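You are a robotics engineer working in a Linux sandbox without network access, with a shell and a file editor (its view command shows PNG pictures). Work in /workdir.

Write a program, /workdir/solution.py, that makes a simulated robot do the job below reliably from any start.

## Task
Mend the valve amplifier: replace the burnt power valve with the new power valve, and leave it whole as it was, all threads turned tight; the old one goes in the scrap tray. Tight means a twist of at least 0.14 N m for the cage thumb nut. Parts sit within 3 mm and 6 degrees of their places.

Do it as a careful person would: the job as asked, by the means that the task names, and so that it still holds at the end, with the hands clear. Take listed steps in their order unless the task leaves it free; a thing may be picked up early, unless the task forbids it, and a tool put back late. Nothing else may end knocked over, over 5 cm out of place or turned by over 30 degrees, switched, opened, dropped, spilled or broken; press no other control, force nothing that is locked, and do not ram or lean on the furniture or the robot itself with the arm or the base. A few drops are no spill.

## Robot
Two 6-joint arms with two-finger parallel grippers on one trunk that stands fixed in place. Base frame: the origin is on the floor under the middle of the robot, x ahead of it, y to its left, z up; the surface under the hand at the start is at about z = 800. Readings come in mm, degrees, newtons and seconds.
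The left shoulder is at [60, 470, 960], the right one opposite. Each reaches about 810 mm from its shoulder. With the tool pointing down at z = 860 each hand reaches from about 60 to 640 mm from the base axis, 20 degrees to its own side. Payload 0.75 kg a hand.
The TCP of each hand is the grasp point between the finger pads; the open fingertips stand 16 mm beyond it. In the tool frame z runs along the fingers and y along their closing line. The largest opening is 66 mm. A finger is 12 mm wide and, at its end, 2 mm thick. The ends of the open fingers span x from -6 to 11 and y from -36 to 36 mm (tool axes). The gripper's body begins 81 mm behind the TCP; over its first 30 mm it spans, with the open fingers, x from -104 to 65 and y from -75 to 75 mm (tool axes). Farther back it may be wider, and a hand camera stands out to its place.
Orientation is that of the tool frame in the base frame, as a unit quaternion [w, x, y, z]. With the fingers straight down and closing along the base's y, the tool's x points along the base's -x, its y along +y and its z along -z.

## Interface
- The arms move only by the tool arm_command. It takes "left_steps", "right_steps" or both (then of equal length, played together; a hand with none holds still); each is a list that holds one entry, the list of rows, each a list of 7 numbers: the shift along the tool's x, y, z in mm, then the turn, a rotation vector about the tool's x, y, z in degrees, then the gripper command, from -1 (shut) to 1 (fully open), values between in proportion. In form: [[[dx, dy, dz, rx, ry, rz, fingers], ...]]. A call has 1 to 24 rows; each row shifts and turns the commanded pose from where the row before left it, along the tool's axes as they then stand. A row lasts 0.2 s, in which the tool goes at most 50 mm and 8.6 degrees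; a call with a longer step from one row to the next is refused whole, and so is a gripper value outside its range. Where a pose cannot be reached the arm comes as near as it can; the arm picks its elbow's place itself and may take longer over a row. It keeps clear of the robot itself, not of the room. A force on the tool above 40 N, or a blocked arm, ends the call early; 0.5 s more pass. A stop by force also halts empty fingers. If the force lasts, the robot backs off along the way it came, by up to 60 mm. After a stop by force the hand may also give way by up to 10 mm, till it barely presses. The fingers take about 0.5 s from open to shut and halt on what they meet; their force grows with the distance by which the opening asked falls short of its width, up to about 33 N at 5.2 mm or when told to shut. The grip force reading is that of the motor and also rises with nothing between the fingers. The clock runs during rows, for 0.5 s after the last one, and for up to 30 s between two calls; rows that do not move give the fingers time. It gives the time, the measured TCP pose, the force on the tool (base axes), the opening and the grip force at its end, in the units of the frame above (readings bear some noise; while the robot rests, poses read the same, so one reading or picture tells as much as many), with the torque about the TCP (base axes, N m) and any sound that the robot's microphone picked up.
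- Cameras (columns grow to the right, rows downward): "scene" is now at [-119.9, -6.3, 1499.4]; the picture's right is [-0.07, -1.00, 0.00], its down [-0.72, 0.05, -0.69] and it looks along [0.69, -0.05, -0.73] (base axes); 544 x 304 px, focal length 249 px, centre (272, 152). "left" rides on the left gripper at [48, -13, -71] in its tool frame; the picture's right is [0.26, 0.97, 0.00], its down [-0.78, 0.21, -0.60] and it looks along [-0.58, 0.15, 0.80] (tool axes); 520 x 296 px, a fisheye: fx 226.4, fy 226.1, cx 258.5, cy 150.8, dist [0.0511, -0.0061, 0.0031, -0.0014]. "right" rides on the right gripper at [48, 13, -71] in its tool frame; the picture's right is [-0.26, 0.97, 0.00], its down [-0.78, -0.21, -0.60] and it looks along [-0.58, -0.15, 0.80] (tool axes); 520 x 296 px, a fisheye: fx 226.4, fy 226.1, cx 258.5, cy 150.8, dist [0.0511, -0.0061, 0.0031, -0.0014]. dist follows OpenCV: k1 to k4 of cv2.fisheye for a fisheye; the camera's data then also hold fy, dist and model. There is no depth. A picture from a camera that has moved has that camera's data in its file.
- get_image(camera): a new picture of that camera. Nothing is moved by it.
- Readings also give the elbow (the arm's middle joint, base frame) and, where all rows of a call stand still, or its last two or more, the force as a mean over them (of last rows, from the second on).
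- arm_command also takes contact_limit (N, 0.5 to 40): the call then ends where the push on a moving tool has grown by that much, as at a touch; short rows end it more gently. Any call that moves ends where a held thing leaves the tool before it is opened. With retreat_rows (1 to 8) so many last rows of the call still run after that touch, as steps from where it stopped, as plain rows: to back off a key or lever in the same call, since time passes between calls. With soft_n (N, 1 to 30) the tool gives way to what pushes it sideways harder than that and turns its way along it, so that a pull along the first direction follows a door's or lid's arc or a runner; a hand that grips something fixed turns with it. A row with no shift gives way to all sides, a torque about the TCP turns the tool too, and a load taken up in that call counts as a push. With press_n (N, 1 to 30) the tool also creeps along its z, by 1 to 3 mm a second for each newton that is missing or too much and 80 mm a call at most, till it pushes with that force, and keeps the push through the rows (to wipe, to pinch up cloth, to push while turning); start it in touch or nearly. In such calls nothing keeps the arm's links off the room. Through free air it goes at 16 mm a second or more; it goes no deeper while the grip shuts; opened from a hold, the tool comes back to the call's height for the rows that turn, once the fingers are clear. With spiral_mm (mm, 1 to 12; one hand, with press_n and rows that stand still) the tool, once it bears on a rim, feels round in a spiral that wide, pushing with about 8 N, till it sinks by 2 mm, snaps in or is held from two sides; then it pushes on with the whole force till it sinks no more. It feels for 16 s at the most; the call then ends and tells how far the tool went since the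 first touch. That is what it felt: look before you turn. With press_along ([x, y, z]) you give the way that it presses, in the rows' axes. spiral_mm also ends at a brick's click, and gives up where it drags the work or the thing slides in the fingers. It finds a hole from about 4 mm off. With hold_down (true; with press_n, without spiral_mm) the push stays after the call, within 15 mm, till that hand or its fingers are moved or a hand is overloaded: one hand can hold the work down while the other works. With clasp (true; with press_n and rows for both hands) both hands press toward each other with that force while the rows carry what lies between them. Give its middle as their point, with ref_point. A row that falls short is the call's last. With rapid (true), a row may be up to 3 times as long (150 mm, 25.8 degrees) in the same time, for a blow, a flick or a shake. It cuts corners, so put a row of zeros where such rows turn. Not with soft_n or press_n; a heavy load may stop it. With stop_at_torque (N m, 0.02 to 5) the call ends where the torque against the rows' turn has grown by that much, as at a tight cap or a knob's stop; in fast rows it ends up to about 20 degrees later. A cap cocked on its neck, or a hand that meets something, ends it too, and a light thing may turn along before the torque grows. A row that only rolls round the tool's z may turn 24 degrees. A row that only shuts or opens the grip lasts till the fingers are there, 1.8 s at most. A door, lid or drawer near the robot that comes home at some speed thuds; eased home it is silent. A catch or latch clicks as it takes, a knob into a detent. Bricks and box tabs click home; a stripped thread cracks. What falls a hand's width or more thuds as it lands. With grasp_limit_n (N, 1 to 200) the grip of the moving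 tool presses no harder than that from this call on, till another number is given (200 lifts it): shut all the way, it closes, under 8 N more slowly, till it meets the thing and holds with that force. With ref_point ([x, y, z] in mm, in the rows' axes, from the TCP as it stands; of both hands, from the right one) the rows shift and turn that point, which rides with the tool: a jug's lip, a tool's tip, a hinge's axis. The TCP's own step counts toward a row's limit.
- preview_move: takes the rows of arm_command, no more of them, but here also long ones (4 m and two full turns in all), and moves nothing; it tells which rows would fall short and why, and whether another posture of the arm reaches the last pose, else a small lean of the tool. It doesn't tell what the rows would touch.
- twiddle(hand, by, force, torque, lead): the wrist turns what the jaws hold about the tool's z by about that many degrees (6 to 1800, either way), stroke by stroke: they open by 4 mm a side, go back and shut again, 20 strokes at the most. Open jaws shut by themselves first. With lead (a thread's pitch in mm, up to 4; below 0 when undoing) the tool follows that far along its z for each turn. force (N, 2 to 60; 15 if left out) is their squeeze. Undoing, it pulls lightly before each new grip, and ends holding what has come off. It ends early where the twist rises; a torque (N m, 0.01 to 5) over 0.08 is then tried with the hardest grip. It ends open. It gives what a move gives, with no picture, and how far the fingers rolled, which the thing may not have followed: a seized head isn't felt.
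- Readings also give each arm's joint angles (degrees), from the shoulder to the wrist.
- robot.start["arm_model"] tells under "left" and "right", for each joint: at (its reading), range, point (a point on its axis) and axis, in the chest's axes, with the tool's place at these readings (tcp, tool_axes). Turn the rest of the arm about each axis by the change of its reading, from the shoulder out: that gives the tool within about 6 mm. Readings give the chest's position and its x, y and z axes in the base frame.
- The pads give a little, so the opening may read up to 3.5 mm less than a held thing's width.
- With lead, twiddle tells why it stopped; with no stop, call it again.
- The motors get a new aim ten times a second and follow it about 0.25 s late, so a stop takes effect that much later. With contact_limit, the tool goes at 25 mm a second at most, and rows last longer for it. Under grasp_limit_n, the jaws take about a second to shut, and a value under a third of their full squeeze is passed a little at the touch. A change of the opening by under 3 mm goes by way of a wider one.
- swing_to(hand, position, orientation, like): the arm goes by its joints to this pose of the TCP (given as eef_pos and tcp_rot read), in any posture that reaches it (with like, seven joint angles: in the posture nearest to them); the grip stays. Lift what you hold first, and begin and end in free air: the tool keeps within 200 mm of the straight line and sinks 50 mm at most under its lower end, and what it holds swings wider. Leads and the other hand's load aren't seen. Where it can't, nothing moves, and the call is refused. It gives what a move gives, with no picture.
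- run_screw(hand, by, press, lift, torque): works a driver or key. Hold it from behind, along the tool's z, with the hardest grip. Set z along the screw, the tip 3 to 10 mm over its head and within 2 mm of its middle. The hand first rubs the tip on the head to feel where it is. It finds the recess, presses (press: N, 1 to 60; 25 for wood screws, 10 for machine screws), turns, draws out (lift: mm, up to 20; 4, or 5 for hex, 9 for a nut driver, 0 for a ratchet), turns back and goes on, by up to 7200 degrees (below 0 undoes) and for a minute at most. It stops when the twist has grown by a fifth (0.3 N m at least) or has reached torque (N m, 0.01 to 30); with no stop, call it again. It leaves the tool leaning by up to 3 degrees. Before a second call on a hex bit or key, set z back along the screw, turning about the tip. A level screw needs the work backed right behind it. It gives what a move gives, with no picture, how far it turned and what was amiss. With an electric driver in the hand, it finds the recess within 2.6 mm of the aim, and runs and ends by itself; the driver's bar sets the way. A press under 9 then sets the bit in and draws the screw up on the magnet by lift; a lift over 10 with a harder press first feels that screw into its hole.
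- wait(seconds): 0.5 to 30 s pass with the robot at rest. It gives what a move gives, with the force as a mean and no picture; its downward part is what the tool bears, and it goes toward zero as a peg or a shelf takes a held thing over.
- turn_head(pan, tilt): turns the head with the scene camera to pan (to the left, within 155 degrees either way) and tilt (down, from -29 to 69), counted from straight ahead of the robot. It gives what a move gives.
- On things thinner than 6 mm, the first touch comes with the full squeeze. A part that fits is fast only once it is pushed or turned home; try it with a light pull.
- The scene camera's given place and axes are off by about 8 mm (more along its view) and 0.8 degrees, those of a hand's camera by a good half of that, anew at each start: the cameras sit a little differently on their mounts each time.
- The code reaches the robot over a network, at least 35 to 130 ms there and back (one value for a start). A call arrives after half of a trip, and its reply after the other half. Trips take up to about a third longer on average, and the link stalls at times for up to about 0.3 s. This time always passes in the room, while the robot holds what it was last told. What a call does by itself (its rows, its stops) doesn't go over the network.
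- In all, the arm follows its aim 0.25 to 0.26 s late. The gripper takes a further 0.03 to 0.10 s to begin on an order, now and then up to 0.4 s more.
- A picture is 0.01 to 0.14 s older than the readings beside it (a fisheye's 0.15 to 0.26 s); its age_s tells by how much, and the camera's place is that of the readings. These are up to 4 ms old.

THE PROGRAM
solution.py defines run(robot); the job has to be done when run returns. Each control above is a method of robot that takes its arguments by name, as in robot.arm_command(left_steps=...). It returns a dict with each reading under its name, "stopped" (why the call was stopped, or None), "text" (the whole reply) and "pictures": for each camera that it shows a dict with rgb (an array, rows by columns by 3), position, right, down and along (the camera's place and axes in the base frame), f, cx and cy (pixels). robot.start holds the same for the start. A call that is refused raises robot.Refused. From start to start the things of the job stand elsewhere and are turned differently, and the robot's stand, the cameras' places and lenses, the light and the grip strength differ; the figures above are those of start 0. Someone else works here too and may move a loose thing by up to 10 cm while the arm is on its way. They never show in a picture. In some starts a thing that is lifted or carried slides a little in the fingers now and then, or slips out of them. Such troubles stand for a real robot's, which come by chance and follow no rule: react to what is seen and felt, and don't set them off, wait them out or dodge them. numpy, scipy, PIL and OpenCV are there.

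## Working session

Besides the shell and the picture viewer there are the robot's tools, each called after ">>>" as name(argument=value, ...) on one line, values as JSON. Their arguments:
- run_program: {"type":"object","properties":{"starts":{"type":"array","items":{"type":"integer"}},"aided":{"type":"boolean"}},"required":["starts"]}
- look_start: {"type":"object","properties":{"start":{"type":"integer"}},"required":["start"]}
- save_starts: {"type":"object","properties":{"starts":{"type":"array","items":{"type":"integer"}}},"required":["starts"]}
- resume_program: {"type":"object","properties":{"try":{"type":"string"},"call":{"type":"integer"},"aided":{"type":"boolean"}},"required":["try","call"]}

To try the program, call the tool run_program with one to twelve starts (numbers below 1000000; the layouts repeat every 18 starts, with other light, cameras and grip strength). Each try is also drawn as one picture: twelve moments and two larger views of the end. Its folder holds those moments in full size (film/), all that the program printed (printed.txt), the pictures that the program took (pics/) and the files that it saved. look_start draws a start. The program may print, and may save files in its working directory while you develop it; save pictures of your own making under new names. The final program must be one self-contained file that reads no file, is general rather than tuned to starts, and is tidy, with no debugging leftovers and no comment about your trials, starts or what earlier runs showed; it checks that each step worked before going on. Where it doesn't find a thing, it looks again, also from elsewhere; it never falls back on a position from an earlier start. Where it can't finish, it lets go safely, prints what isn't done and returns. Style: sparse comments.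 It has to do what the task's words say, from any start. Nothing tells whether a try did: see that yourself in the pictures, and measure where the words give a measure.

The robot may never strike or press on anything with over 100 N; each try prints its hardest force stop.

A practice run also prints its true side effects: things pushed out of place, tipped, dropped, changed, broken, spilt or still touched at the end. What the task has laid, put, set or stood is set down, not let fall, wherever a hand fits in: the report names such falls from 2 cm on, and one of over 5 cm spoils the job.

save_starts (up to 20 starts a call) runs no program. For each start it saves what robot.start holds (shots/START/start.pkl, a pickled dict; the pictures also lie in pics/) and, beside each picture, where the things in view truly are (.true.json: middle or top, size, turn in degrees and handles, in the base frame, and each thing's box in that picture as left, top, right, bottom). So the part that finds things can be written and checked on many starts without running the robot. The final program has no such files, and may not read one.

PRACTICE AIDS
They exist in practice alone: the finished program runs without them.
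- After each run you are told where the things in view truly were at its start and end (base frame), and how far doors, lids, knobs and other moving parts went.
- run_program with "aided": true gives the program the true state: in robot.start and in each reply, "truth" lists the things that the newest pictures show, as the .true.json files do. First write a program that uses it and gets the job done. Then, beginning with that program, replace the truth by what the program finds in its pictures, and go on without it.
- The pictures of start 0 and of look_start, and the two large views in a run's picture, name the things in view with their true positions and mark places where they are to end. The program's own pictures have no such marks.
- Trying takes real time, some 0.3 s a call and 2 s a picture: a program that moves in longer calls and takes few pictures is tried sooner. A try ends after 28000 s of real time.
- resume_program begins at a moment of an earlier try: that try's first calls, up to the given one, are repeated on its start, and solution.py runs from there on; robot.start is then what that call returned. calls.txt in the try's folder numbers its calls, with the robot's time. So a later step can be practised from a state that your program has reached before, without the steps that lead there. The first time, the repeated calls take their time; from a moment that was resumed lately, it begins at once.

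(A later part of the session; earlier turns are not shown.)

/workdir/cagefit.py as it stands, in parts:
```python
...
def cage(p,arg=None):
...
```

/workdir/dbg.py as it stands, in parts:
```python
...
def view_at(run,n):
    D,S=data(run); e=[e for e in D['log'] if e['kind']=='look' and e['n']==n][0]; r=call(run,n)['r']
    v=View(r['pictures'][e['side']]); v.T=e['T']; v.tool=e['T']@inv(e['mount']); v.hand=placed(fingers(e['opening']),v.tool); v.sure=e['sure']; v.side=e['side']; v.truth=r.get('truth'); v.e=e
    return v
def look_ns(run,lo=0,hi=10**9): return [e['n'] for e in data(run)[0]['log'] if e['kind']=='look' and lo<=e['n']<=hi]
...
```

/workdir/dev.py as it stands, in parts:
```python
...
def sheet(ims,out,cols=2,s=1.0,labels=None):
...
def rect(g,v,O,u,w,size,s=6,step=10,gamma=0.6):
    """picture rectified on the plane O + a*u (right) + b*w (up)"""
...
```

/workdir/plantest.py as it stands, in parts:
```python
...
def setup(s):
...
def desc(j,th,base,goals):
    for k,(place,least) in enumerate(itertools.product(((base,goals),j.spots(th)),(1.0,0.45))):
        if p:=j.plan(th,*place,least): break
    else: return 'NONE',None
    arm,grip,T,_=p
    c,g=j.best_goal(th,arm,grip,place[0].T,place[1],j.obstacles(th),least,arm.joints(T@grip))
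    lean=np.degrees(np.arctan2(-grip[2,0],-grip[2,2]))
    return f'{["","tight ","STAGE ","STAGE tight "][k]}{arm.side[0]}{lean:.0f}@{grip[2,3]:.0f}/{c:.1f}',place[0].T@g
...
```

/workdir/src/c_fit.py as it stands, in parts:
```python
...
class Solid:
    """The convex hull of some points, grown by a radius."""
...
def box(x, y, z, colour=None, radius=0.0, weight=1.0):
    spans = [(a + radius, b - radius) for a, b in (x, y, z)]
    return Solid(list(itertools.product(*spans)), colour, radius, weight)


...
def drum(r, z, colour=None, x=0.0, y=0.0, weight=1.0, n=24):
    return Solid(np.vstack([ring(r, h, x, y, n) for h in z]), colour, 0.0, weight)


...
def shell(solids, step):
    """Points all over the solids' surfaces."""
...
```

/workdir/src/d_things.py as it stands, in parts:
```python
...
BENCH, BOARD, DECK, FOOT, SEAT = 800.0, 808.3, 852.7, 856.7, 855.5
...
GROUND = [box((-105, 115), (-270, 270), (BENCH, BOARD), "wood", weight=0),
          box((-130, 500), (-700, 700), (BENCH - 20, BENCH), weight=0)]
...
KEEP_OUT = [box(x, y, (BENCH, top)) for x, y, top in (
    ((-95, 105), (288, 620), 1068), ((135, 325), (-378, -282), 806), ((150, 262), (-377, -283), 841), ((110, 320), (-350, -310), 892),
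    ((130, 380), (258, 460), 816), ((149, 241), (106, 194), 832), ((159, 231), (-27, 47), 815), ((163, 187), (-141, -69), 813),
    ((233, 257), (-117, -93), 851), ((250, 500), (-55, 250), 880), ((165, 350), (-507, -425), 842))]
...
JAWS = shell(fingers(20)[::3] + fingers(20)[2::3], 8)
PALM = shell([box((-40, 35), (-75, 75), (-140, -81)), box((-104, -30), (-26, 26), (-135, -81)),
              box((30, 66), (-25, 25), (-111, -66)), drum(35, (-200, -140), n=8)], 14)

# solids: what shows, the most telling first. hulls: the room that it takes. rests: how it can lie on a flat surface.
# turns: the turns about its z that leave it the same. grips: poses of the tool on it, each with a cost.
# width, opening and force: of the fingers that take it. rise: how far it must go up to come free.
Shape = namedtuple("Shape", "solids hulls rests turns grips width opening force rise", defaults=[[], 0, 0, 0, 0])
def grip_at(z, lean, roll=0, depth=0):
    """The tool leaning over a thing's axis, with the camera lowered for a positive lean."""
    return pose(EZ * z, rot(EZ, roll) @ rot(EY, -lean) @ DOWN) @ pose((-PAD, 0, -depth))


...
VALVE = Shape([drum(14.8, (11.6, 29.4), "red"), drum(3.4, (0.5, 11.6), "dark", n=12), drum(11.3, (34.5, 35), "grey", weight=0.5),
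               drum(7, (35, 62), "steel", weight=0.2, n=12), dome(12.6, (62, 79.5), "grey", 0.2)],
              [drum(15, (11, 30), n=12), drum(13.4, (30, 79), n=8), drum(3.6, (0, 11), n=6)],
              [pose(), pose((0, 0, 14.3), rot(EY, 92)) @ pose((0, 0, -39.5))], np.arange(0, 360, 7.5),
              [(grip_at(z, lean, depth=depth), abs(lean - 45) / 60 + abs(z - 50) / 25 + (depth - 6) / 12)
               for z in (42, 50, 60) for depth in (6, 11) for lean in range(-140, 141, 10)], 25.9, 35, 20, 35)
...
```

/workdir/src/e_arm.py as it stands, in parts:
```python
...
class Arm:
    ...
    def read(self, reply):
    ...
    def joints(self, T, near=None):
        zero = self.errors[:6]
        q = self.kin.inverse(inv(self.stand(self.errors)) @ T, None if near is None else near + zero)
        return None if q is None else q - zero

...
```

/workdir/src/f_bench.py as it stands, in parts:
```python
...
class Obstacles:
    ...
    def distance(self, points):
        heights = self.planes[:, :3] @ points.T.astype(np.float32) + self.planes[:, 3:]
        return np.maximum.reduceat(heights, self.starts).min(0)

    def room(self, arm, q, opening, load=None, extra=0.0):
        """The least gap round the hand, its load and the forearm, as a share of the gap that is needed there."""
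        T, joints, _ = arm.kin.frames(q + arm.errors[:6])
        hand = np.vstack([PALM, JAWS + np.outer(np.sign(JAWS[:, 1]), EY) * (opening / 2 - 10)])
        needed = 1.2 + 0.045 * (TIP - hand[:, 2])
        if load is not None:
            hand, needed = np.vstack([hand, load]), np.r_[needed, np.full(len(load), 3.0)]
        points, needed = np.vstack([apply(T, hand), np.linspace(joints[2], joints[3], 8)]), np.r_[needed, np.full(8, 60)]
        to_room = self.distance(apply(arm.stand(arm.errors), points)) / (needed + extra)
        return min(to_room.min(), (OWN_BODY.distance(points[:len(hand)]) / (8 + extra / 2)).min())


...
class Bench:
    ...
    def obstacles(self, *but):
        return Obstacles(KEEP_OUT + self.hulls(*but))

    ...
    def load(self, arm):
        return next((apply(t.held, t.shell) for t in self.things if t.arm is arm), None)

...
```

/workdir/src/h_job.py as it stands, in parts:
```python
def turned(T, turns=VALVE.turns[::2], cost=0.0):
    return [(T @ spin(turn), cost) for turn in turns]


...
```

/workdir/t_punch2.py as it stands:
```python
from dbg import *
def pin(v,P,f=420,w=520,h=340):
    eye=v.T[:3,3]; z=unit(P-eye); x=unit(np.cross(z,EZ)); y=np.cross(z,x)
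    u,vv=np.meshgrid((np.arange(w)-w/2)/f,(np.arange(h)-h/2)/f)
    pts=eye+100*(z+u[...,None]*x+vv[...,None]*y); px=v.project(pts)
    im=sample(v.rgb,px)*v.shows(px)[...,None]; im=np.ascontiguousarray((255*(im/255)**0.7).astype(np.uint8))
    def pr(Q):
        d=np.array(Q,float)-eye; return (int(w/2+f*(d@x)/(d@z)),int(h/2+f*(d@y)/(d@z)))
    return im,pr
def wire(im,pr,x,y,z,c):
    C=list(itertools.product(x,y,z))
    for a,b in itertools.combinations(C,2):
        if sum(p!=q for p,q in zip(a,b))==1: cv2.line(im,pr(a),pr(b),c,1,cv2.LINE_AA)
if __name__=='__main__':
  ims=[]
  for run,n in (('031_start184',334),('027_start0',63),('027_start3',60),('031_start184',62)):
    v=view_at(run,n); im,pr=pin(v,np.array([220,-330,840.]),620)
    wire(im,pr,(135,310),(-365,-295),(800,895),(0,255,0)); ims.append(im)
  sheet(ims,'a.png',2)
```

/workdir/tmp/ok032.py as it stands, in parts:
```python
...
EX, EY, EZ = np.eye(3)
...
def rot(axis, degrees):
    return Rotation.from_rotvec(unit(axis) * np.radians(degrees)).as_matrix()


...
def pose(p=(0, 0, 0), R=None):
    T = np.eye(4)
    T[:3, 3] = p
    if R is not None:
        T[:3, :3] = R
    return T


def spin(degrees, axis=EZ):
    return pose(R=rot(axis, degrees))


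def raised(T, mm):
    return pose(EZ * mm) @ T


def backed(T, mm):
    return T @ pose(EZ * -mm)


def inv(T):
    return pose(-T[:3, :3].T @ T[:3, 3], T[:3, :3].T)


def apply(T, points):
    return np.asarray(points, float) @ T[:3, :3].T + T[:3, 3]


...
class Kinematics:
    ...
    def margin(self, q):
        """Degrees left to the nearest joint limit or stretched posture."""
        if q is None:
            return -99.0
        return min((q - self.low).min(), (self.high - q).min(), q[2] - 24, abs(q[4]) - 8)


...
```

```bash
cd /workdir && export OMP_NUM_THREADS=1 && cat > t_hand.py <<'E'
from t_punch2 import *
run='034_start390'; ims=[]
B=[((-40, 35), (-75, 75), (-140, -81)),((-104, -30), (-26, 26), (-135, -81)),((30, 66), (-25, 25), (-111, -66))]
for n in look_ns(run)[:6]:
    v=view_at(run,n); T=v.e['other']; im,pr=pin(v,apply(T,(0,0,-80)),430,520,420)
    for b,c in zip(B,((255,255,0),(255,0,0),(0,255,0))): wire(im,lambda Q:pr(apply(T,Q)),*b,c)
    ims.append(im)
sheet(ims,'a.png',3)
E
python3 t_hand.py; grep -i "pick punch" -h shots/12/pics/*.true.json | head -2; python3 - <<'E'
import json
for s in (12,0,3,8):
  for c in ('scene','left','right'):
    for t in json.load(open(f'/workdir/shots/{s}/pics/000_{c}.true.json'))['things']:
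        if 'punch' in t['name']: print(s,t)
E
```

```text
{"time_s": 0.0, "things": [{"name": "valve cage", "centre": [455.0, 180.0, 900.0], "size": [200.0, 52.0, 94.0], "yaw": -90.0, "tilt": 0, "foot_top_z": [853.0, 947.0], "box": [146, 79, 250, 146]}, {"name": "power valve", "centre": [455.0, 207.0, 895.0], "size": [30.0, 30.0, 79.0], "yaw": -90.0, "tilt": 0, "foot_top_z": [855.0, 934.0], "box": [196, 99, 217, 129]}, {"name": "power valve", "centre": [674.0, -59.0, 815.0], "size": [30.0, 30.0, 79.0], "yaw": -9.0, "tilt": 91, "foot_top_z": [795.0, 835.0]}, {"name": "cage thumb nut", "centre": [455.0, 268.0, 864.0], "size": [22.0, 22.0, 14.0], "yaw": -90.0, "tilt": 0, "foot_top_z": [857.0, 871.0], "box": [236, 108, 249, 120]}, {"name": "cage thumb nut", "centre": [455.0, 92.0, 864.0], "size": [22.0, 22.0, 14.0], "yaw": -90.0, "tilt": 0, "foot_top_z": [857.0, 871.0]}, {"name": "burnt power valve", "centre": [455.0, 153.0, 895.0], "size": [30.0, 30.0, 79.0], "yaw": -90.0, "tilt": 0, "foot_top_z": [855.0, 934.0]}, {"name": "scrap tray", "top": [427.0, -31.0, 813.0], "size": [110.0, 80.0], "yaw": 47.0}, {"name": "scrap tray", "centre": [427.0, -31.0, 821.0], "size": [120.0, 90.0, 25.0], "yaw": 47.0, "tilt": 0, "foot_top_z": [809.0, 834.0], "box": [76, 21, 148, 101]}, {"name": "valve amplifier", "centre": [475.0, 180.0, 854.0], "size": [210.0, 132.0, 90.0], "yaw": -90.0, "tilt": 0, "foot_top_z": [809.0, 899.0], "box": [144, 57, 258, 153]}, {"name": "amplifier service board", "centre": [460.0, 180.0, 812.0], "size": [540.0, 220.0, 25.0], "yaw": -90.0, "tilt": 0, "foot_top_z": [800.0, 825.0], "box": [77, 7, 348, 163]}, {"name": "pick punch lever", "centre": [653.0, -150.0, 880.0], "handles": [[595.0, -150.0, 890.0]], "moves": "turns", "axis": [0.0, -1.0, 0.0], "pivot": [745.0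, -150.0, 878.0], "now": -0.0, "shut_open": [0.0, 10.0], "box": [70, 169, 82, 181]}, {"name": "guitar bridge", "centre": [630.0, 75.0, 806.0], "size": [70.0, 22.0, 13.0], "yaw": -90.0, "tilt": 0, "foot_top_z": [800.0, 813.0]}, {"name": "plastic card", "centre": [640.0, -40.0, 801.0], "size": [85.0, 54.0, 1.0], "yaw": -89.0, "tilt": 0, "foot_top_z": [800.0, 801.0]}]}
{"time_s": 0.0, "things": [{"name": "valve cage", "centre": [455.0, 180.0, 900.0], "size": [200.0, 52.0, 94.0], "yaw": -90.0, "tilt": 0, "foot_top_z": [853.0, 947.0], "box": [416, 102, 467, 185]}, {"name": "power valve", "centre": [455.0, 207.0, 895.0], "size": [30.0, 30.0, 79.0], "yaw": -90.0, "tilt": 0, "foot_top_z": [855.0, 934.0]}, {"name": "power valve", "centre": [674.0, -59.0, 815.0], "size": [30.0, 30.0, 79.0], "yaw": -9.0, "tilt": 91, "foot_top_z": [795.0, 835.0], "box": [276, 213, 312, 227]}, {"name": "cage thumb nut", "centre": [455.0, 268.0, 864.0], "size": [22.0, 22.0, 14.0], "yaw": -90.0, "tilt": 0, "foot_top_z": [857.0, 871.0]}, {"name": "cage thumb nut", "centre": [455.0, 92.0, 864.0], "size": [22.0, 22.0, 14.0], "yaw": -90.0, "tilt": 0, "foot_top_z": [857.0, 871.0]}, {"name": "burnt power valve", "centre": [455.0, 153.0, 895.0], "size": [30.0, 30.0, 79.0], "yaw": -90.0, "tilt": 0, "foot_top_z": [855.0, 934.0]}, {"name": "scrap tray", "top": [427.0, -31.0, 813.0], "size": [110.0, 80.0], "yaw": 47.0}, {"name": "scrap tray", "centre": [427.0, -31.0, 821.0], "size": [120.0, 90.0, 25.0], "yaw": 47.0, "tilt": 0, "foot_top_z": [809.0, 834.0], "box": [235, 89, 328, 167]}, {"name": "valve amplifier", "centre": [475.0, 180.0, 854.0], "size": [210.0, 132.0, 90.0], "yaw": -90.0, "tilt": 0, "foot_top_z": [809.0, 899.0], "box": [345, 63, 474, 181]}, {"name": "amplifier service board", "centre": [460.0, 180.0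, 812.0], "size": [540.0, 220.0, 25.0], "yaw": -90.0, "tilt": 0, "foot_top_z": [800.0, 825.0], "box": [228, -23, 529, 191]}, {"name": "pick punch lever", "centre": [653.0, -150.0, 880.0], "handles": [[595.0, -150.0, 890.0]], "moves": "turns", "axis": [0.0, -1.0, 0.0], "pivot": [745.0, -150.0, 878.0], "now": -0.0, "shut_open": [0.0, 10.0], "box": [229, 225, 272, 267]}, {"name": "guitar bridge", "centre": [630.0, 75.0, 806.0], "size": [70.0, 22.0, 13.0], "yaw": -90.0, "tilt": 0, "foot_top_z": [800.0, 813.0], "box": [333, 183, 366, 200]}, {"name": "plastic card", "centre": [640.0, -40.0, 801.0], "size": [85.0, 54.0, 1.0], "yaw": -89.0, "tilt": 0, "foot_top_z": [800.0, 801.0], "box": [277, 193, 320, 215]}]}
12 {'name': 'pick punch lever', 'centre': [653.0, -150.0, 880.0], 'handles': [[595.0, -150.0, 890.0]], 'moves': 'turns', 'axis': [0.0, -1.0, 0.0], 'pivot': [745.0, -150.0, 878.0], 'now': -0.0, 'shut_open': [0.0, 10.0]}
12 {'name': 'pick punch lever', 'centre': [653.0, -150.0, 880.0], 'handles': [[595.0, -150.0, 890.0]], 'moves': 'turns', 'axis': [0.0, -1.0, 0.0], 'pivot': [745.0, -150.0, 878.0], 'now': -0.0, 'shut_open': [0.0, 10.0], 'box': [70, 169, 82, 181]}
12 {'name': 'pick punch lever', 'centre': [653.0, -150.0, 880.0], 'handles': [[595.0, -150.0, 890.0]], 'moves': 'turns', 'axis': [0.0, -1.0, 0.0], 'pivot': [745.0, -150.0, 878.0], 'now': -0.0, 'shut_open': [0.0, 10.0], 'box': [229, 225, 272, 267]}
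0 {'name': 'pick punch lever', 'centre': [553.0, -250.0, 880.0], 'handles': [[495.0, -250.0, 890.0]], 'moves': 'turns', 'axis': [0.0, -1.0, 0.0], 'pivot': [645.0, -250.0, 878.0], 'now': -0.0, 'shut_open': [0.0, 10.0], 'box': [323, 127, 335, 146]}
0 {'name': 'pick punch lever', 'centre': [553.0, -250.0, 880.0], 'handles': [[495.0, -250.0, 890.0]], 'moves': 'turns', 'axis': [0.0, -1.0, 0.0], 'pivot': [645.0, -250.0, 878.0], 'now': -0.0, 'shut_open': [0.0, 10.0], 'box': [30, 187, 43, 199]}
0 {'name': 'pick punch lever', 'centre': [553.0, -250.0, 880.0], 'handles': [[495.0, -250.0, 890.0]], 'moves': 'turns', 'axis': [0.0, -1.0, 0.0], 'pivot': [645.0, -250.0, 878.0], 'now': -0.0, 'shut_open': [0.0, 10.0], 'box': [181, 179, 234, 237]}
3 {'name': 'pick punch lever', 'centre': [603.0, -200.0, 880.0], 'handles': [[545.0, -200.0, 890.0]], 'moves': 'turns', 'axis': [0.0, -1.0, 0.0], 'pivot': [695.0, -200.0, 878.0], 'now': -0.0, 'shut_open': [0.0, 10.0]}
3 {'name': 'pick punch lever', 'centre': [603.0, -200.0, 880.0], 'handles': [[545.0, -200.0, 890.0]], 'moves': 'turns', 'axis': [0.0, -1.0, 0.0], 'pivot': [695.0, -200.0, 878.0], 'now': -0.0, 'shut_open': [0.0, 10.0], 'box': [3, 121, 20, 131]}
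3 {'name': 'pick punch lever', 'centre': [603.0, -200.0, 880.0], 'handles': [[545.0, -200.0, 890.0]], 'moves': 'turns', 'axis': [0.0, -1.0, 0.0], 'pivot': [695.0, -200.0, 878.0], 'now': -0.0, 'shut_open': [0.0, 10.0], 'box': [205, 214, 254, 261]}
8 {'name': 'pick punch lever', 'centre': [553.0, -250.0, 880.0], 'handles': [[495.0, -250.0, 890.0]], 'moves': 'turns', 'axis': [0.0, -1.0, 0.0], 'pivot': [645.0, -250.0, 878.0], 'now': -0.0, 'shut_open': [0.0, 10.0], 'box': [364, 85, 378, 112]}
8 {'name': 'pick punch lever', 'centre': [553.0, -250.0, 880.0], 'handles': [[495.0, -250.0, 890.0]], 'moves': 'turns', 'axis': [0.0, -1.0, 0.0], 'pivot': [645.0, -250.0, 878.0], 'now': -0.0, 'shut_open': [0.0, 10.0]}
8 {'name': 'pick punch lever', 'centre': [553.0, -250.0, 880.0], 'handles': [[495.0, -250.0, 890.0]], 'moves': 'turns', 'axis': [0.0, -1.0, 0.0], 'pivot': [645.0, -250.0, 878.0], 'now': -0.0, 'shut_open': [0.0, 10.0], 'box': [178, 177, 241, 245]}
```

View /workdir/tmp/a.png

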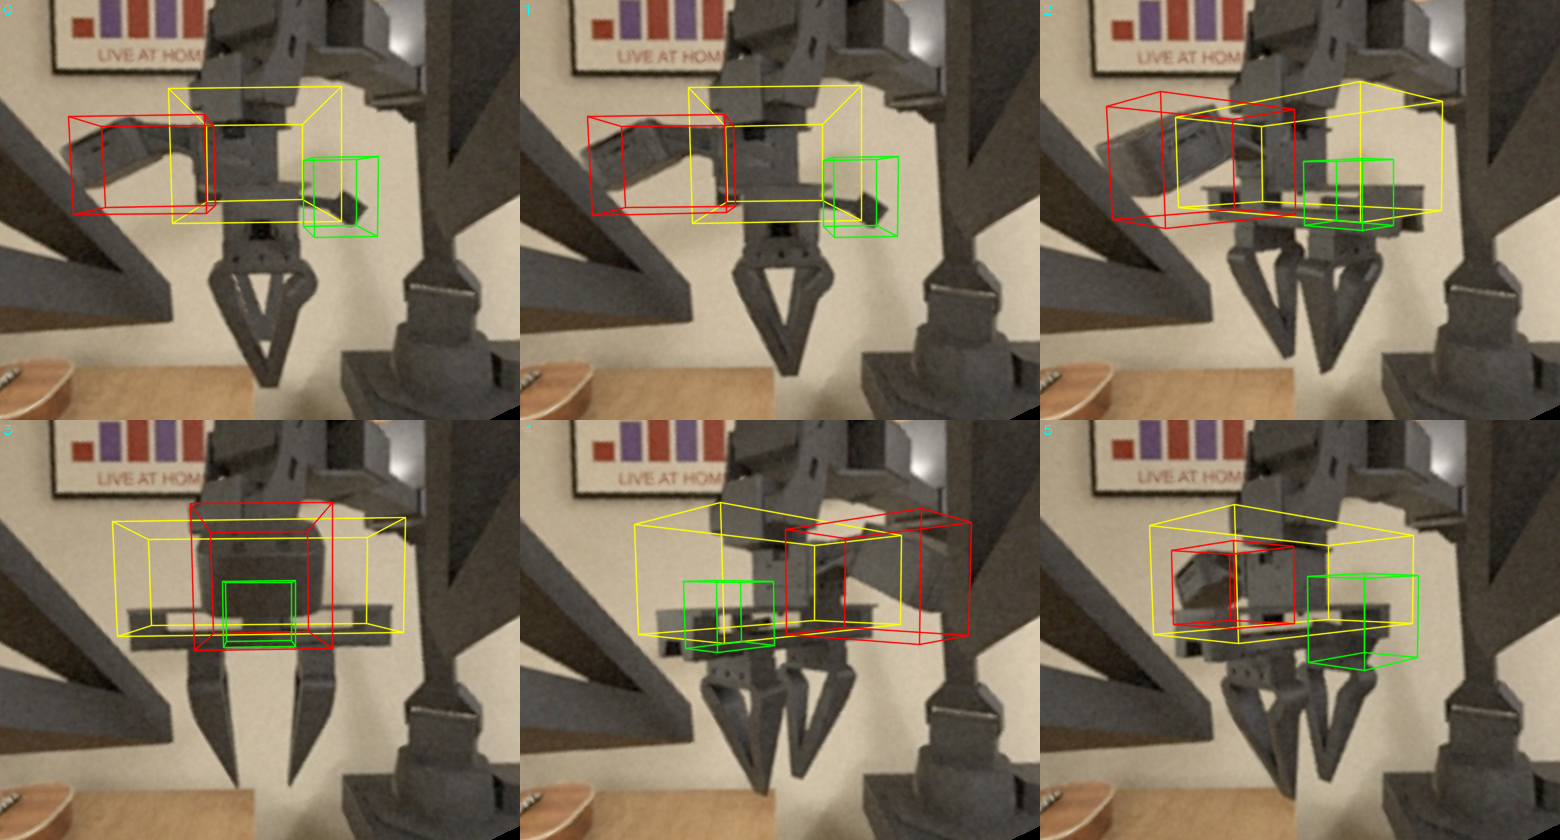

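```bash
cd /workdir && export OMP_NUM_THREADS=1 && cat > t_hand2.py <<'E'
from dbg import *
run='034_start390'; ims=[]; ns=look_ns(run)
for k,u,off in ((1,0,0),(3,1,0),(6,1,0)):
    v=view_at(run,ns[k]); T=v.e['other']; print(apply(inv(T),v.T[:3,3]))
    ims.append(rect(G,v,apply(T,(0,0,-100)),T[:3,u],-T[:3,2],(220,260),2.4,20))
sheet(ims,'a.png',3)
E
python3 t_hand2.py
```

```text
[  -4.13  264.72 -101.95]
[-264.08   -3.04 -101.48]
[ 263.42    5.48 -102.22]
```

View /workdir/tmp/a.png

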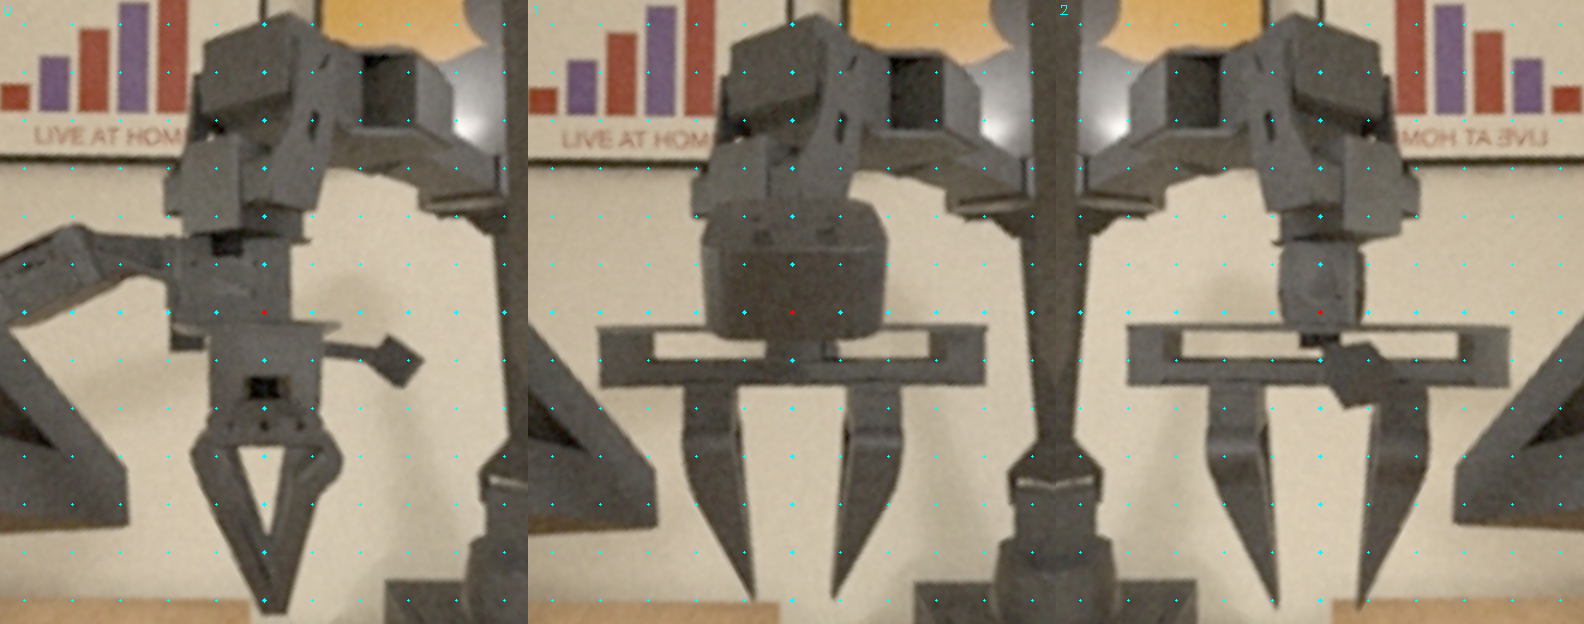

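```bash
cd /workdir && export OMP_NUM_THREADS=1 && rm -f resume.json && python3 - <<'E'
p='src/d_things.py'; s=open(p).read()
a=s.index('PALM = shell'); b=s.index('\n\n# solids: what shows')
s=s[:a]+'''PALM = shell([box((-19, 24), (-76, 76), (-96, -71)), box((-40, 14), (-20, 20), (-132, -84)), box((-104, -40), (-26, 26), (-135, -88)),
              box((24, 66), (-25, 25), (-91, -66)), drum(42, (-200, -131), n=8)], 14)'''+s[b:]
open(p,'w').write(s)
E
cat > t_12.py <<'E'
from plantest import *
j,c=setup(12); arm=j.arms[1]; T0=j.new.T; print(T0)
obs=Obstacles(KEEP_OUT); ground=Obstacles(GROUND)
def one(a):
  skew,depth=a
  best=[]
  for z in (42,50,58,66):
      for lean in range(-150,151,4):
        for turn in np.arange(0,360,4):
            g=pose(EZ*z,rot(EX,skew))@grip_at(0,lean,depth=depth)
            T=T0@spin(turn)@g
            if T[2,2]>-0.2 or T[0,2]<0.3: continue
            q=arm.joints(T)
            m=arm.kin.margin(q)
            if m<0.5: continue
            op=min(66,26/np.cos(np.radians(skew))+14*abs(np.tan(np.radians(skew)))+5)
            r=obs.room(arm,q,op)
            g=ground.room(arm,q,op)
            best.append((min(r,0.8)*3+g,r,g,m,z,depth,lean,turn,op,np.degrees(np.arctan2(T[1,2],T[0,2])),np.degrees(np.arccos(-T[2,2])),np.degrees(np.arcsin(T[2,1]))))
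  best.sort(key=lambda b:-b[0])
  return '\n'.join(f'{skew} {np.round(b[1:],1)} ' for b in best[:2])
print('skew room ground margin z depth lean turn op azim tilt roll')
print('\n'.join(Pool(2).map(one,list(itertools.product(range(-30,46,15),(11,14))))))
E
time python3 t_12.py
```

```text
[[  -0.     -0.99    0.16  212.82]
 [  -0.02    0.16    0.99 -278.01]
 [  -1.      0.     -0.02  815.69]
 [   0.      0.      0.      1.  ]]
skew room ground margin z depth lean turn op azim tilt roll
-30 [  0.3  -6.7   1.4  58.   11.  114.  292.   43.1  15.   57.5 -52.6] 
-30 [  0.4  -7.2   1.6  58.   11.  114.  284.   43.1  13.4  64.9 -56.2] 
-30 [  0.5  -4.8   0.6  66.   14.  118.  296.   43.1  20.8  52.8 -50.3] 
-30 [  0.6  -6.2   2.5  66.   14.  118.  284.   43.1  17.5  63.4 -56.2] 
-15 [ -0.3  -3.5   1.4  58.   11.  114.  304.   35.7  19.7  52.8 -52.8] 
-15 [ -0.7  -3.4   1.5  50.   11.  110.  304.   35.7  14.7  52.8 -52.8] 
-15 [  0.3  -2.6   0.7  50.   14.  106.  300.   35.7   8.9  56.8 -56.3] 
-15 [  0.   -2.6   1.2  58.   14.  110.  300.   35.7  13.6  56.5 -56.3] 
0 [ -0.1  -2.8   0.6  50.   11.  106.  296.   31.    8.2  64.8 -64. ] 
0 [ -0.2  -2.7   0.6  50.   11.  106.  300.   31.    8.8  61.  -60. ] 
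0 [  0.5  -1.5   0.5  42.   14.  102.  296.   31.    3.8  64.4 -64. ] 
0 [  0.4  -1.9   0.5  42.   14.  102.  300.   31.    4.2  60.5 -60. ] 
15 [ -0.9  -3.    0.8  50.   11.  110.  316.   35.7  15.   51.7 -42.5] 
15 [ -0.6  -4.7   2.   50.   11.  110.  296.   35.7  11.2  70.2 -60.8] 
15 [  0.1  -2.6   0.7  50.   14.  106.  308.   35.7   8.8  57.3 -50. ] 
15 [  0.2  -3.1   1.2  50.   14.  106.  304.   35.7   8.1  61.1 -53.6] 
30 [ -1.   -2.2   0.6  58.   11.  118.  328.   43.1  21.7  50.8 -27.9] 
30 [ -0.8  -2.8   1.6  50.   11.  114.  324.   43.1  16.9  51.3 -31.2] 
30 [ -1.2   1.3   0.9  58.   14.  122.  336.   43.1  28.3  47.6 -21.2] 
30 [ -0.6  -0.6   1.9  58.   14.  118.  328.   43.1  21.7  50.8 -27.9] 
45 [ -1.5   0.1   1.6  66.   11.  130.  340.   55.8  23.8  55.1 -14.7] 
45 [ -0.9  -1.9   1.4  66.   11.  126.  332.   55.8  19.6  58.2 -20.1] 
45 [ -0.8   0.7   0.8  58.   14.  122.  336.   55.8  18.9  51.  -17.5] 
45 [ -0.1  -1.5   1.   66.   14.  122.  328.   55.8  16.5  58.2 -22.8] 
real	0m12.737s
user	0m24.260s
sys	0m0.088s
```

```bash
cd /workdir && export OMP_NUM_THREADS=1 && cat > t_12.py <<'E'
from plantest import *
j,c=setup(12); arm=j.arms[1]; T0=j.new.T
obs=Obstacles(KEEP_OUT); ground=Obstacles(GROUND)
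def one(a):
  depth,op=a; skew=0
  best=[]
  for z in (20,28,36,42,50,58,66):
      for lean in range(-150,151,4):
        for turn in np.arange(0,360,4):
            g=pose(EZ*z,rot(EX,skew))@grip_at(0,lean,depth=depth)
            T=T0@spin(turn)@g
            if T[2,2]>-0.2 or T[0,2]<0.3: continue
            q=arm.joints(T)
            m=arm.kin.margin(q)
            if m<0.5: continue
            r=obs.room(arm,q,op+4*(z<30))
            g=ground.room(arm,q,op+4*(z<30))
            best.append((min(r,g,m),r,g,m,z,depth,lean,turn,op,np.degrees(np.arctan2(T[1,2],T[0,2])),np.degrees(np.arccos(-T[2,2])),np.degrees(np.arcsin(T[2,1]))))
  best.sort(key=lambda b:-b[0])
  return '\n'.join(f'{skew} {np.round(b[1:],1)} ' for b in best[:3])
print('skew room ground margin z depth lean turn op azim tilt roll')
print('\n'.join(Pool(2).map(one,list(itertools.product((16,18,20,22),(29,32,35))))))
E
time python3 t_12.py
```

```text
skew room ground margin z depth lean turn op azim tilt roll
0 [  0.3  -0.4   0.6  42.   16.  102.  304.   29.    4.7  56.6 -56. ] 
0 [ -0.6  -0.4   2.6  36.   16.  102.  304.   29.    4.7  56.6 -56. ] 
0 [ -0.7  -0.5   1.5  36.   16.  102.  308.   29.    5.4  52.7 -52. ] 
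0 [  0.3  -0.4   0.6  42.   16.  102.  304.   32.    4.7  56.6 -56. ] 
0 [ -0.6  -0.4   2.6  36.   16.  102.  304.   32.    4.7  56.6 -56. ] 
0 [ -0.7  -0.5   1.5  36.   16.  102.  308.   32.    5.4  52.7 -52. ] 
0 [ -0.7  -0.6   1.5  36.   16.  102.  308.   35.    5.4  52.7 -52. ] 
0 [ -0.7  -0.6   2.9  50.   16.  110.  312.   35.   16.4  50.6 -48. ] 
0 [ -0.8  -0.9   3.4  42.   16.  106.  308.   35.   10.3  53.4 -52. ] 
0 [  0.1   0.4   0.8  58.   18.  110.  312.   29.   16.4  50.6 -48. ] 
0 [  0.4  -0.6   2.5  50.   18.  106.  304.   29.    9.5  57.2 -56. ] 
0 [  0.3  -0.6   1.3  42.   18.  102.  304.   29.    4.7  56.6 -56. ] 
0 [  0.1   0.4   0.8  58.   18.  110.  312.   32.   16.4  50.6 -48. ] 
0 [  0.4  -0.6   2.5  50.   18.  106.  304.   32.    9.5  57.2 -56. ] 
0 [  0.3  -0.6   1.3  42.   18.  102.  304.   32.    4.7  56.6 -56. ] 
0 [  0.1   0.4   0.8  58.   18.  110.  312.   35.   16.4  50.6 -48. ] 
0 [  0.3  -0.6   1.3  42.   18.  102.  304.   35.    4.7  56.6 -56. ] 
0 [ -0.6  -0.6   3.2  36.   18.  102.  304.   35.    4.7  56.6 -56. ] 
0 [  0.3   0.6   1.6  58.   20.  110.  312.   29.   16.4  50.6 -48. ] 
0 [  0.3  -0.1   0.8  42.   20.  102.  308.   29.    5.4  52.7 -52. ] 
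0 [  0.3  -0.4   2.3  50.   20.  106.  308.   29.   10.3  53.4 -52. ] 
0 [  0.3   0.6   1.6  58.   20.  110.  312.   32.   16.4  50.6 -48. ] 
0 [  0.3  -0.1   0.8  42.   20.  102.  308.   32.    5.4  52.7 -52. ] 
0 [  0.3  -0.4   2.3  50.   20.  106.  308.   32.   10.3  53.4 -52. ] 
0 [  0.3   0.6   1.6  58.   20.  110.  312.   35.   16.4  50.6 -48. ] 
0 [  0.3  -0.1   0.8  42.   20.  102.  308.   35.    5.4  52.7 -52. ] 
0 [  0.3  -0.4   2.3  50.   20.  106.  308.   35.   10.3  53.4 -52. ] 
0 [  0.2   0.9   2.4  58.   22.  110.  312.   29.   16.4  50.6 -48. ] 
0 [  0.2   1.3   1.2  50.   22.  106.  312.   29.   11.3  49.6 -48. ] 
0 [  0.2   0.2   1.5  42.   22.  102.  308.   29.    5.4  52.7 -52. ] 
0 [  0.2   0.9   2.4  58.   22.  110.  312.   32.   16.4  50.6 -48. ] 
0 [  0.2   1.3   1.2  50.   22.  106.  312.   32.   11.3  49.6 -48. ] 
0 [  0.2   0.2   1.5  42.   22.  102.  308.   32.    5.4  52.7 -52. ] 
0 [  0.2   0.9   2.4  58.   22.  110.  312.   35.   16.4  50.6 -48. ] 
0 [  0.2   1.3   1.2  50.   22.  106.  312.   35.   11.3  49.6 -48. ] 
0 [  0.2   0.2   1.5  42.   22.  102.  308.   35.    5.4  52.7 -52. ] 
real	0m24.968s
user	0m48.076s
sys	0m0.116s
```

```bash
cd /workdir && export OMP_NUM_THREADS=1 && cat > t_12c.py <<'E'
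from plantest import *
j,c=setup(12); arm=j.arms[1]; T0=j.new.T
for z,depth,lean,turn in ((58,20,110,312),(50,18,106,304),(58,14,114,320),(66,14,122,328)):
    T=T0@spin(turn)@grip_at(z,lean,depth=depth)
    hand=np.vstack([PALM, JAWS + np.outer(np.sign(JAWS[:, 1]), EY) * (32 / 2 - 10)]); P=apply(T,hand)
    print(z,depth,lean,turn,arm.kin.margin(arm.joints(T)))
    for k,s in enumerate(KEEP_OUT+GROUND):
        d=Obstacles([s]).distance(P)
        if d.min()<12: print('  ',k,round(d.min(),1),hand[d.argmin()],P[d.argmin()])
E
python3 t_12c.py; cat > t_punch3.py <<'E'
from t_punch2 import *
ims=[]
for run,n in (('032_start390',73),('032_start390',75),('032_start390',65),('031_start184',334),('027_start0',63),('027_start3',60)):
    v=view_at(run,n); im,pr=pin(v,np.array([180,-330,860.]),620)
    wire(im,pr,(150,262),(-377,-283),(832,841),(255,0,0))
    wire(im,pr,(110,320),(-350,-310),(878,892),(0,255,0)); ims.append(im)
sheet(ims,'a.png',3)
E
python3 t_punch3.py
```

```text
58 20 110 312 1.624999291135822
   2 2.0 [ 66.  25. -66.] [ 148.04 -298.08  837.36]
   3 1.9 [ 66. -25. -91.] [ 162.64 -308.11  890.38]
   11 3.3 [ 24.  76. -71.] [ 106.18 -253.67  811.56]
   12 2.8 [ 8.2 17.6 16.4] [ 208.06 -224.66  802.84]
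50 18 106 304 2.53709086166441
   2 3.5 [ 66.    16.67 -66.  ] [ 146.48 -300.95  837.94]
   3 2.5 [ 66. -25. -91.] [ 148.87 -307.46  886.03]
   11 -3.1 [-19.  76. -71.] [ 103.06 -213.35  803.14]
   12 -2.8 [ 24.  76. -71.] [ 106.29 -255.82  797.24]
58 14 114 320 -6.340069595460086
   2 -4.4 [ 66.  25. -66.] [ 158.78 -301.3   836.62]
   3 -4.2 [ 66. -25. -91.] [ 180.65 -314.18  886.43]
   11 11.5 [ 24.  76. -71.] [ 112.08 -257.41  819.79]
   12 0.2 [ 8.2 17.6 16.4] [ 210.65 -222.75  800.22]
66 14 122 328 -99.0
   2 -8.7 [ 66.  25. -66.] [ 169.18 -300.74  832.31]
   3 -7.9 [ 66. -25. -91.] [ 198.02 -317.93  877.01]
   12 1.3 [ 8.2 17.6 16.4] [ 210.34 -213.96  801.34]
```

View /workdir/tmp/a.png

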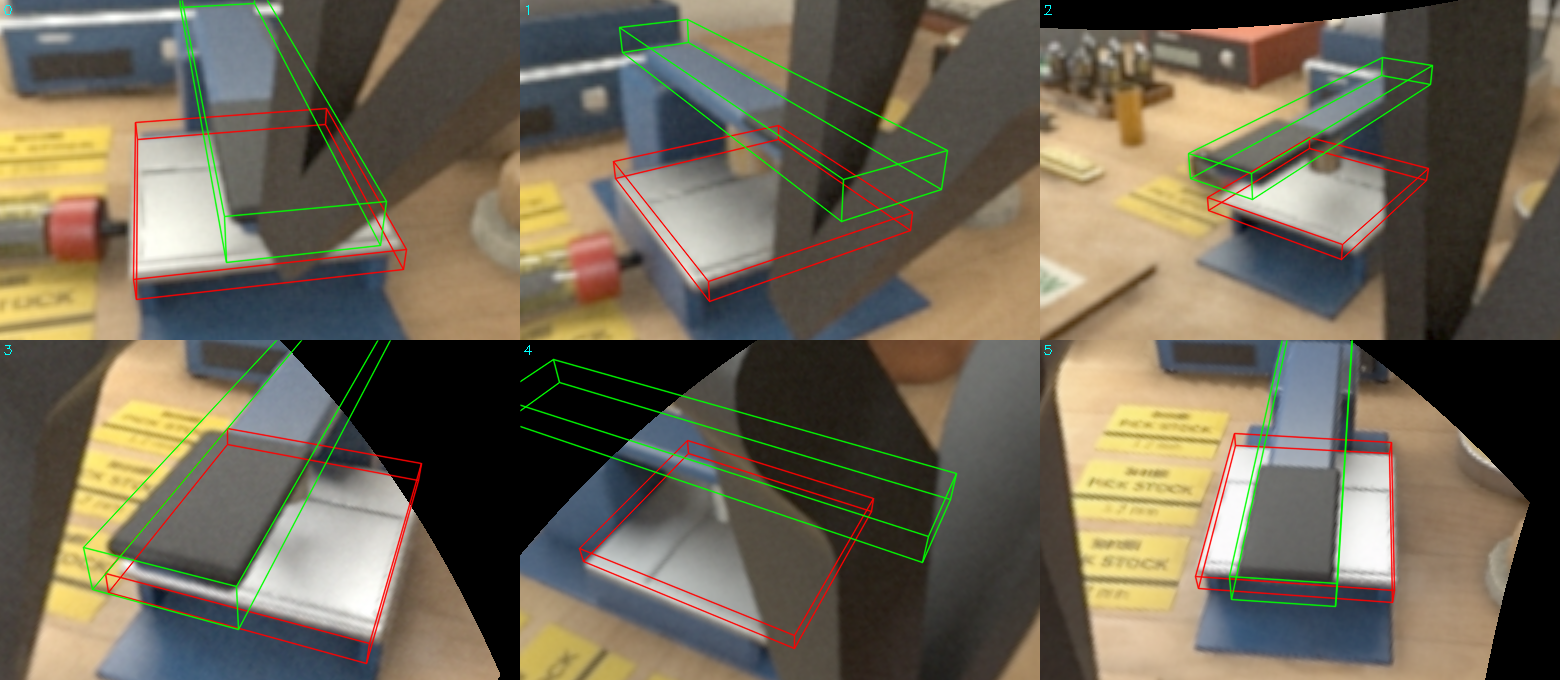

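```bash
cd /workdir && export OMP_NUM_THREADS=1 && python3 - <<'E'
p='src/d_things.py'; s=open(p).read()
a=s.index('PALM = shell'); b=s.index('\n\n# solids: what shows')
s=s[:a]+'''# The right hand's rail, body, motor, wrist and camera; the left hand is its mirror image.
PALM = shell([box((-19, 24), (-76, 76), (-96, -71)), box((-40, 14), (-20, 20), (-132, -84)), box((-104, -40), (-26, 26), (-135, -88)),
              drum(42, (-200, -131), n=8), Solid([(x, y, z) for x, z in ((24, -86), (50, -92), (66, -81), (55, -67), (24, -76)) for y in (0, 25)], None)], 12)'''+s[b:]
open(p,'w').write(s)
p='src/f_bench.py'; s=open(p).read()
s=s.replace("hand = np.vstack([PALM, JAWS","hand = np.vstack([PALM * (1, np.sign(arm.nominal_mount[1, 3]), 1), JAWS")
open(p,'w').write(s)
E
sed -i 's/product((16,18,20,22),(29,32,35))/product((11,14,16,18,20),(30,35))/' t_12.py; time python3 t_12.py; python3 -c "
from dbg import *
print(len(PALM),len(JAWS))"
```

```text
skew room ground margin z depth lean turn op azim tilt roll
0 [ -1.2  -1.4   2.1  50.   11.  114.  316.   30.   22.9  48.4 -44. ] 
0 [ -1.4  -1.2   1.6  42.   11.  110.  316.   30.   17.8  47.  -44. ] 
0 [ -1.4  -1.3   2.2  36.   11.  106.  312.   30.   11.3  49.6 -48. ] 
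0 [ -1.8  -2.4   2.3  50.   11.  118.  320.   35.   29.9  46.8 -40. ] 
0 [ -2.4  -2.2   2.3  42.   11.  114.  320.   35.   24.9  45.  -40. ] 
0 [ -2.5  -2.5   3.6  36.   11.  110.  316.   35.   17.8  47.  -44. ] 
0 [ -0.   -0.1   2.1  50.   14.  110.  312.   30.   16.4  50.6 -48. ] 
0 [ -0.4   0.2   1.1  42.   14.  106.  312.   30.   11.3  49.6 -48. ] 
0 [ -0.3  -0.6   1.9  36.   14.  102.  304.   30.    4.7  56.6 -56. ] 
0 [ -1.   -0.8   0.7  58.   14.  118.  320.   35.   29.9  46.8 -40. ] 
0 [ -1.1  -1.2   3.2  50.   14.  114.  316.   35.   22.9  48.4 -44. ] 
0 [ -0.4  -1.3   1.1  42.   14.  106.  312.   35.   11.3  49.6 -48. ] 
0 [ -0.1   0.2   2.9  50.   16.  110.  312.   30.   16.4  50.6 -48. ] 
0 [ -0.1  -0.3   0.6  66.   16.  114.  312.   30.   21.3  51.8 -48. ] 
0 [ -0.5   0.6   1.9  42.   16.  106.  312.   30.   11.3  49.6 -48. ] 
0 [ -0.5  -0.3   1.9  42.   16.  106.  312.   35.   11.3  49.6 -48. ] 
0 [ -0.1  -0.6   2.9  50.   16.  110.  312.   35.   16.4  50.6 -48. ] 
0 [ -0.6  -0.2   1.2  58.   16.  114.  316.   35.   22.9  48.4 -44. ] 
0 [  0.5   0.4   0.8  58.   18.  110.  312.   30.   16.4  50.6 -48. ] 
0 [ -0.2   0.4   3.6  50.   18.  110.  312.   30.   16.4  50.6 -48. ] 
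0 [ -0.2  -0.1   4.   58.   18.  114.  312.   30.   21.3  51.8 -48. ] 
0 [  0.5   0.4   0.8  58.   18.  110.  312.   35.   16.4  50.6 -48. ] 
0 [ -0.2   0.4   3.6  50.   18.  110.  312.   35.   16.4  50.6 -48. ] 
0 [ -0.2  -0.1   4.   58.   18.  114.  312.   35.   21.3  51.8 -48. ] 
0 [  0.8   0.6   1.6  58.   20.  110.  312.   30.   16.4  50.6 -48. ] 
0 [  0.1   0.2   4.7  58.   20.  114.  312.   30.   21.3  51.8 -48. ] 
0 [ -0.    1.6   2.9  58.   20.  114.  316.   30.   22.9  48.4 -44. ] 
0 [  0.8   0.6   1.6  58.   20.  110.  312.   35.   16.4  50.6 -48. ] 
0 [  0.1   0.2   4.7  58.   20.  114.  312.   35.   21.3  51.8 -48. ] 
0 [ -0.    1.6   2.9  58.   20.  114.  316.   35.   22.9  48.4 -44. ] 
589 394
real	0m26.182s
user	0m43.310s
sys	0m0.100s
```

```bash
cd /workdir && export OMP_NUM_THREADS=1 && cat > t_12c.py <<'E'
from plantest import *
j,c=setup(12); arm=j.arms[1]; T0=j.new.T
for z,depth,lean,turn in ((58,20,110,312),(58,20,114,316),(50,14,110,312),(50,18,110,312),(66,20,118,318)):
    T=T0@spin(turn)@grip_at(z,lean,depth=depth)
    hand=np.vstack([PALM, JAWS + np.outer(np.sign(JAWS[:, 1]), EY) * (32 / 2 - 10)]); P=apply(T,hand)
    print(z,depth,lean,turn,arm.kin.margin(arm.joints(T)),arm.joints(T))
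    for k,s in enumerate(KEEP_OUT+GROUND):
        d=Obstacles([s]).distance(P)
        if d.min()<12: print('  ',k,round(d.min(),1),hand[d.argmin()],P[d.argmin()])
E
python3 t_12c.py
```

```text
58 20 110 312 1.624999291135822 [ 40.28  68.38  33.18 -33.12  35.   -30.2 ]
   2 3.8 [ 55.  25. -67.] [ 146.16 -287.61  840.33]
   3 6.4 [ 66.   0. -81.] [ 153.49 -303.64  865.46]
   11 3.3 [ 24.  76. -71.] [ 106.18 -253.67  811.56]
   12 2.8 [ 8.2 17.6 16.4] [ 208.06 -224.66  802.84]
58 20 114 316 2.928547916576562 [ 38.37  67.07  34.51 -21.49  32.95 -39.59]
   2 -0.2 [ 55.  25. -67.] [ 151.17 -292.73  840.79]
   3 0.2 [ 66.   0. -81.] [ 160.83 -309.78  864.41]
   11 8.3 [ 24.  76. -71.] [ 107.89 -259.27  816.6 ]
   12 3.5 [ 8.2 17.6 16.4] [ 207.54 -224.67  803.49]
50 14 110 312 2.095541719586379 [ 39.6   67.9   34.85 -33.41  33.63 -30.03]
   2 0.6 [ 55.  25. -67.] [ 149.35 -294.2   836.67]
   3 -0.2 [ 66.   0. -81.] [ 156.68 -310.23  861.79]
   11 -0.4 [ 24.  76. -71.] [ 109.37 -260.27  807.89]
   12 -0.8 [ 8.2 17.6 16.4] [ 211.26 -231.25  799.18]
50 18 110 312 3.5894894372881225 [ 39.72  66.41  37.38 -34.41  32.83 -28.8 ]
   2 3.6 [ 55.  25. -67.] [ 146.39 -295.07  839.2 ]
   3 -1.1 [ 66.   0. -81.] [ 153.72 -311.11  864.33]
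   11 2.1 [ 24.  76. -71.] [ 106.41 -261.14  810.43]
   12 1.7 [ 8.2 17.6 16.4] [ 208.3  -232.12  801.71]
66 20 118 318 1.8516205258706577 [ 37.31  68.15  32.32 -12.07  32.05 -47.55]
   2 -2.6 [ 55.  25. -67.] [ 156.6  -289.45  838.36]
   3 2.7 [ 66.   0. -81.] [ 167.71 -307.31  860.72]
   11 8.9 [ 24.  76. -71.] [ 111.15 -256.81  817.24]
   12 3.5 [ 8.2 17.6 16.4] [ 208.67 -216.83  803.52]
```

```bash
cd /workdir && export OMP_NUM_THREADS=1 && cat > t_12b.py <<'E'
from plantest import *
def one(a):
    j,c=setup(12); j.cage.T=pose((5,180,BOARD),rot(EZ,90))
    j.old=j.valves[0]; j.old.T=None
    dx,yaw=a
    C=apply(j.new.T,EZ*39.5); j.new.T=pose(C+(dx,-0.16*dx,0),rot(EZ,yaw))@pose(-C)@j.new.T
    return a,desc(j,j.new,j.amp,turned(j.old.home))[0]
for r in Pool(2).map(one,list(itertools.product((-20,-40,-60,-80),(-20,0,20)))): print(r)
E
time python3 t_12b.py; python3 -c "
from plantest import *
j,c=setup(12); print(j.arms[1].kin.low,j.arms[1].kin.high)"
```

```text
((-20, -20), 'NONE')
((-20, 0), 'NONE')
((-20, 20), 'NONE')
((-40, -20), 'NONE')
((-40, 0), 'NONE')
((-40, 20), 'NONE')
((-60, -20), 'STAGE r120@47/1.3')
((-60, 0), 'NONE')
((-60, 20), 'tight l-50@65/0.6')
((-80, -20), 'STAGE r120@47/1.3')
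((-80, 0), 'STAGE r110@49/1.2')
((-80, 20), 'tight l-50@47/0.6')
[-175. -104.    2. -175. -105. -175.] [175.  70. 178. 175. 126. 175.]
real	0m37.976s
user	1m11.655s
sys	0m0.276s
```

```bash
cd /workdir && export OMP_NUM_THREADS=1 && cat > t_12d.py <<'E'
from plantest import *
def slack(j,arm,T,shape,obs):
    if T[2,2]>0.2: return -9
    out=9; q0=None; qs=[]
    for P in (T, backed(T, 20), backed(T, 40), backed(T,60), raised(T, shape.rise)):
        q=arm.joints(P,q0); q0=q if q0 is None else q0; qs.append(q)
        out=min(out,arm.kin.margin(q))
        if out<0.2: return -9
    for q in qs:
        out=min(out,obs.room(arm,q,shape.opening))
        if out<0: break
    return out
def search(j,depth,zs=(42,50,58,66),op=35):
    obs=j.obstacles(j.new); best=(-9,); sh=VALVE._replace(opening=op)
    for z in zs:
      for lean in range(-150,151,4):
        g=grip_at(z,lean,depth=depth)
        for turn in np.arange(0,360,3.75):
            T=j.new.T@spin(turn)@g
            if T[2,2]>-0.2: continue
            for arm in j.arms:
                s=slack(j,arm,T,sh,obs)
                if s>best[0]: best=(round(s,2),arm.side,z,lean,turn)
        if best[0]>1: return best
    return best
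def one(a):
    j,c=setup(12); j.cage.T=pose((5,180,BOARD),rot(EZ,90))
    j.old=j.valves[0]; j.old.T=None
    dx,yaw,depth=a
    C=apply(j.new.T,EZ*39.5); j.new.T=pose(C+(dx,-0.16*dx,0),rot(EZ,yaw))@pose(-C)@j.new.T
    return a,search(j,depth)
if __name__=='__main__':
  for r in Pool(2).map(one,[(0,0,20),(0,0,22),(0,0,24)]+list(itertools.product((-20,-40,-60),(0,),(11,15,20)))): print(r)
E
time python3 t_12d.py
```

```text
((0, 0, 20), (np.float64(-0.02), 'right', 58, 114, np.float64(318.75)))
((0, 0, 22), (np.float64(-0.0), 'right', 58, 110, np.float64(315.0)))
((0, 0, 24), (np.float64(0.59), 'right', 66, 110, np.float64(311.25)))
((-20, 0, 11), (np.float64(-0.89), 'right', 58, 122, np.float64(330.0)))
((-20, 0, 15), (np.float64(0.23), 'right', 50, 106, np.float64(318.75)))
((-20, 0, 20), (np.float64(1.15), 'right', 50, 102, np.float64(311.25)))
((-40, 0, 11), (np.float64(-0.06), 'right', 58, 118, np.float64(333.75)))
((-40, 0, 15), (np.float64(1.15), 'right', 42, 102, np.float64(322.5)))
((-40, 0, 20), (np.float64(1.45), 'right', 42, 98, np.float64(315.0)))
((-60, 0, 11), (np.float64(0.43), 'right', 66, 118, np.float64(337.5)))
((-60, 0, 15), (np.float64(1.02), 'right', 42, 98, np.float64(322.5)))
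((-60, 0, 20), (np.float64(1.2), 'right', 42, -102, np.float64(142.5)))
real	0m20.203s
user	0m35.347s
sys	0m0.254s
```

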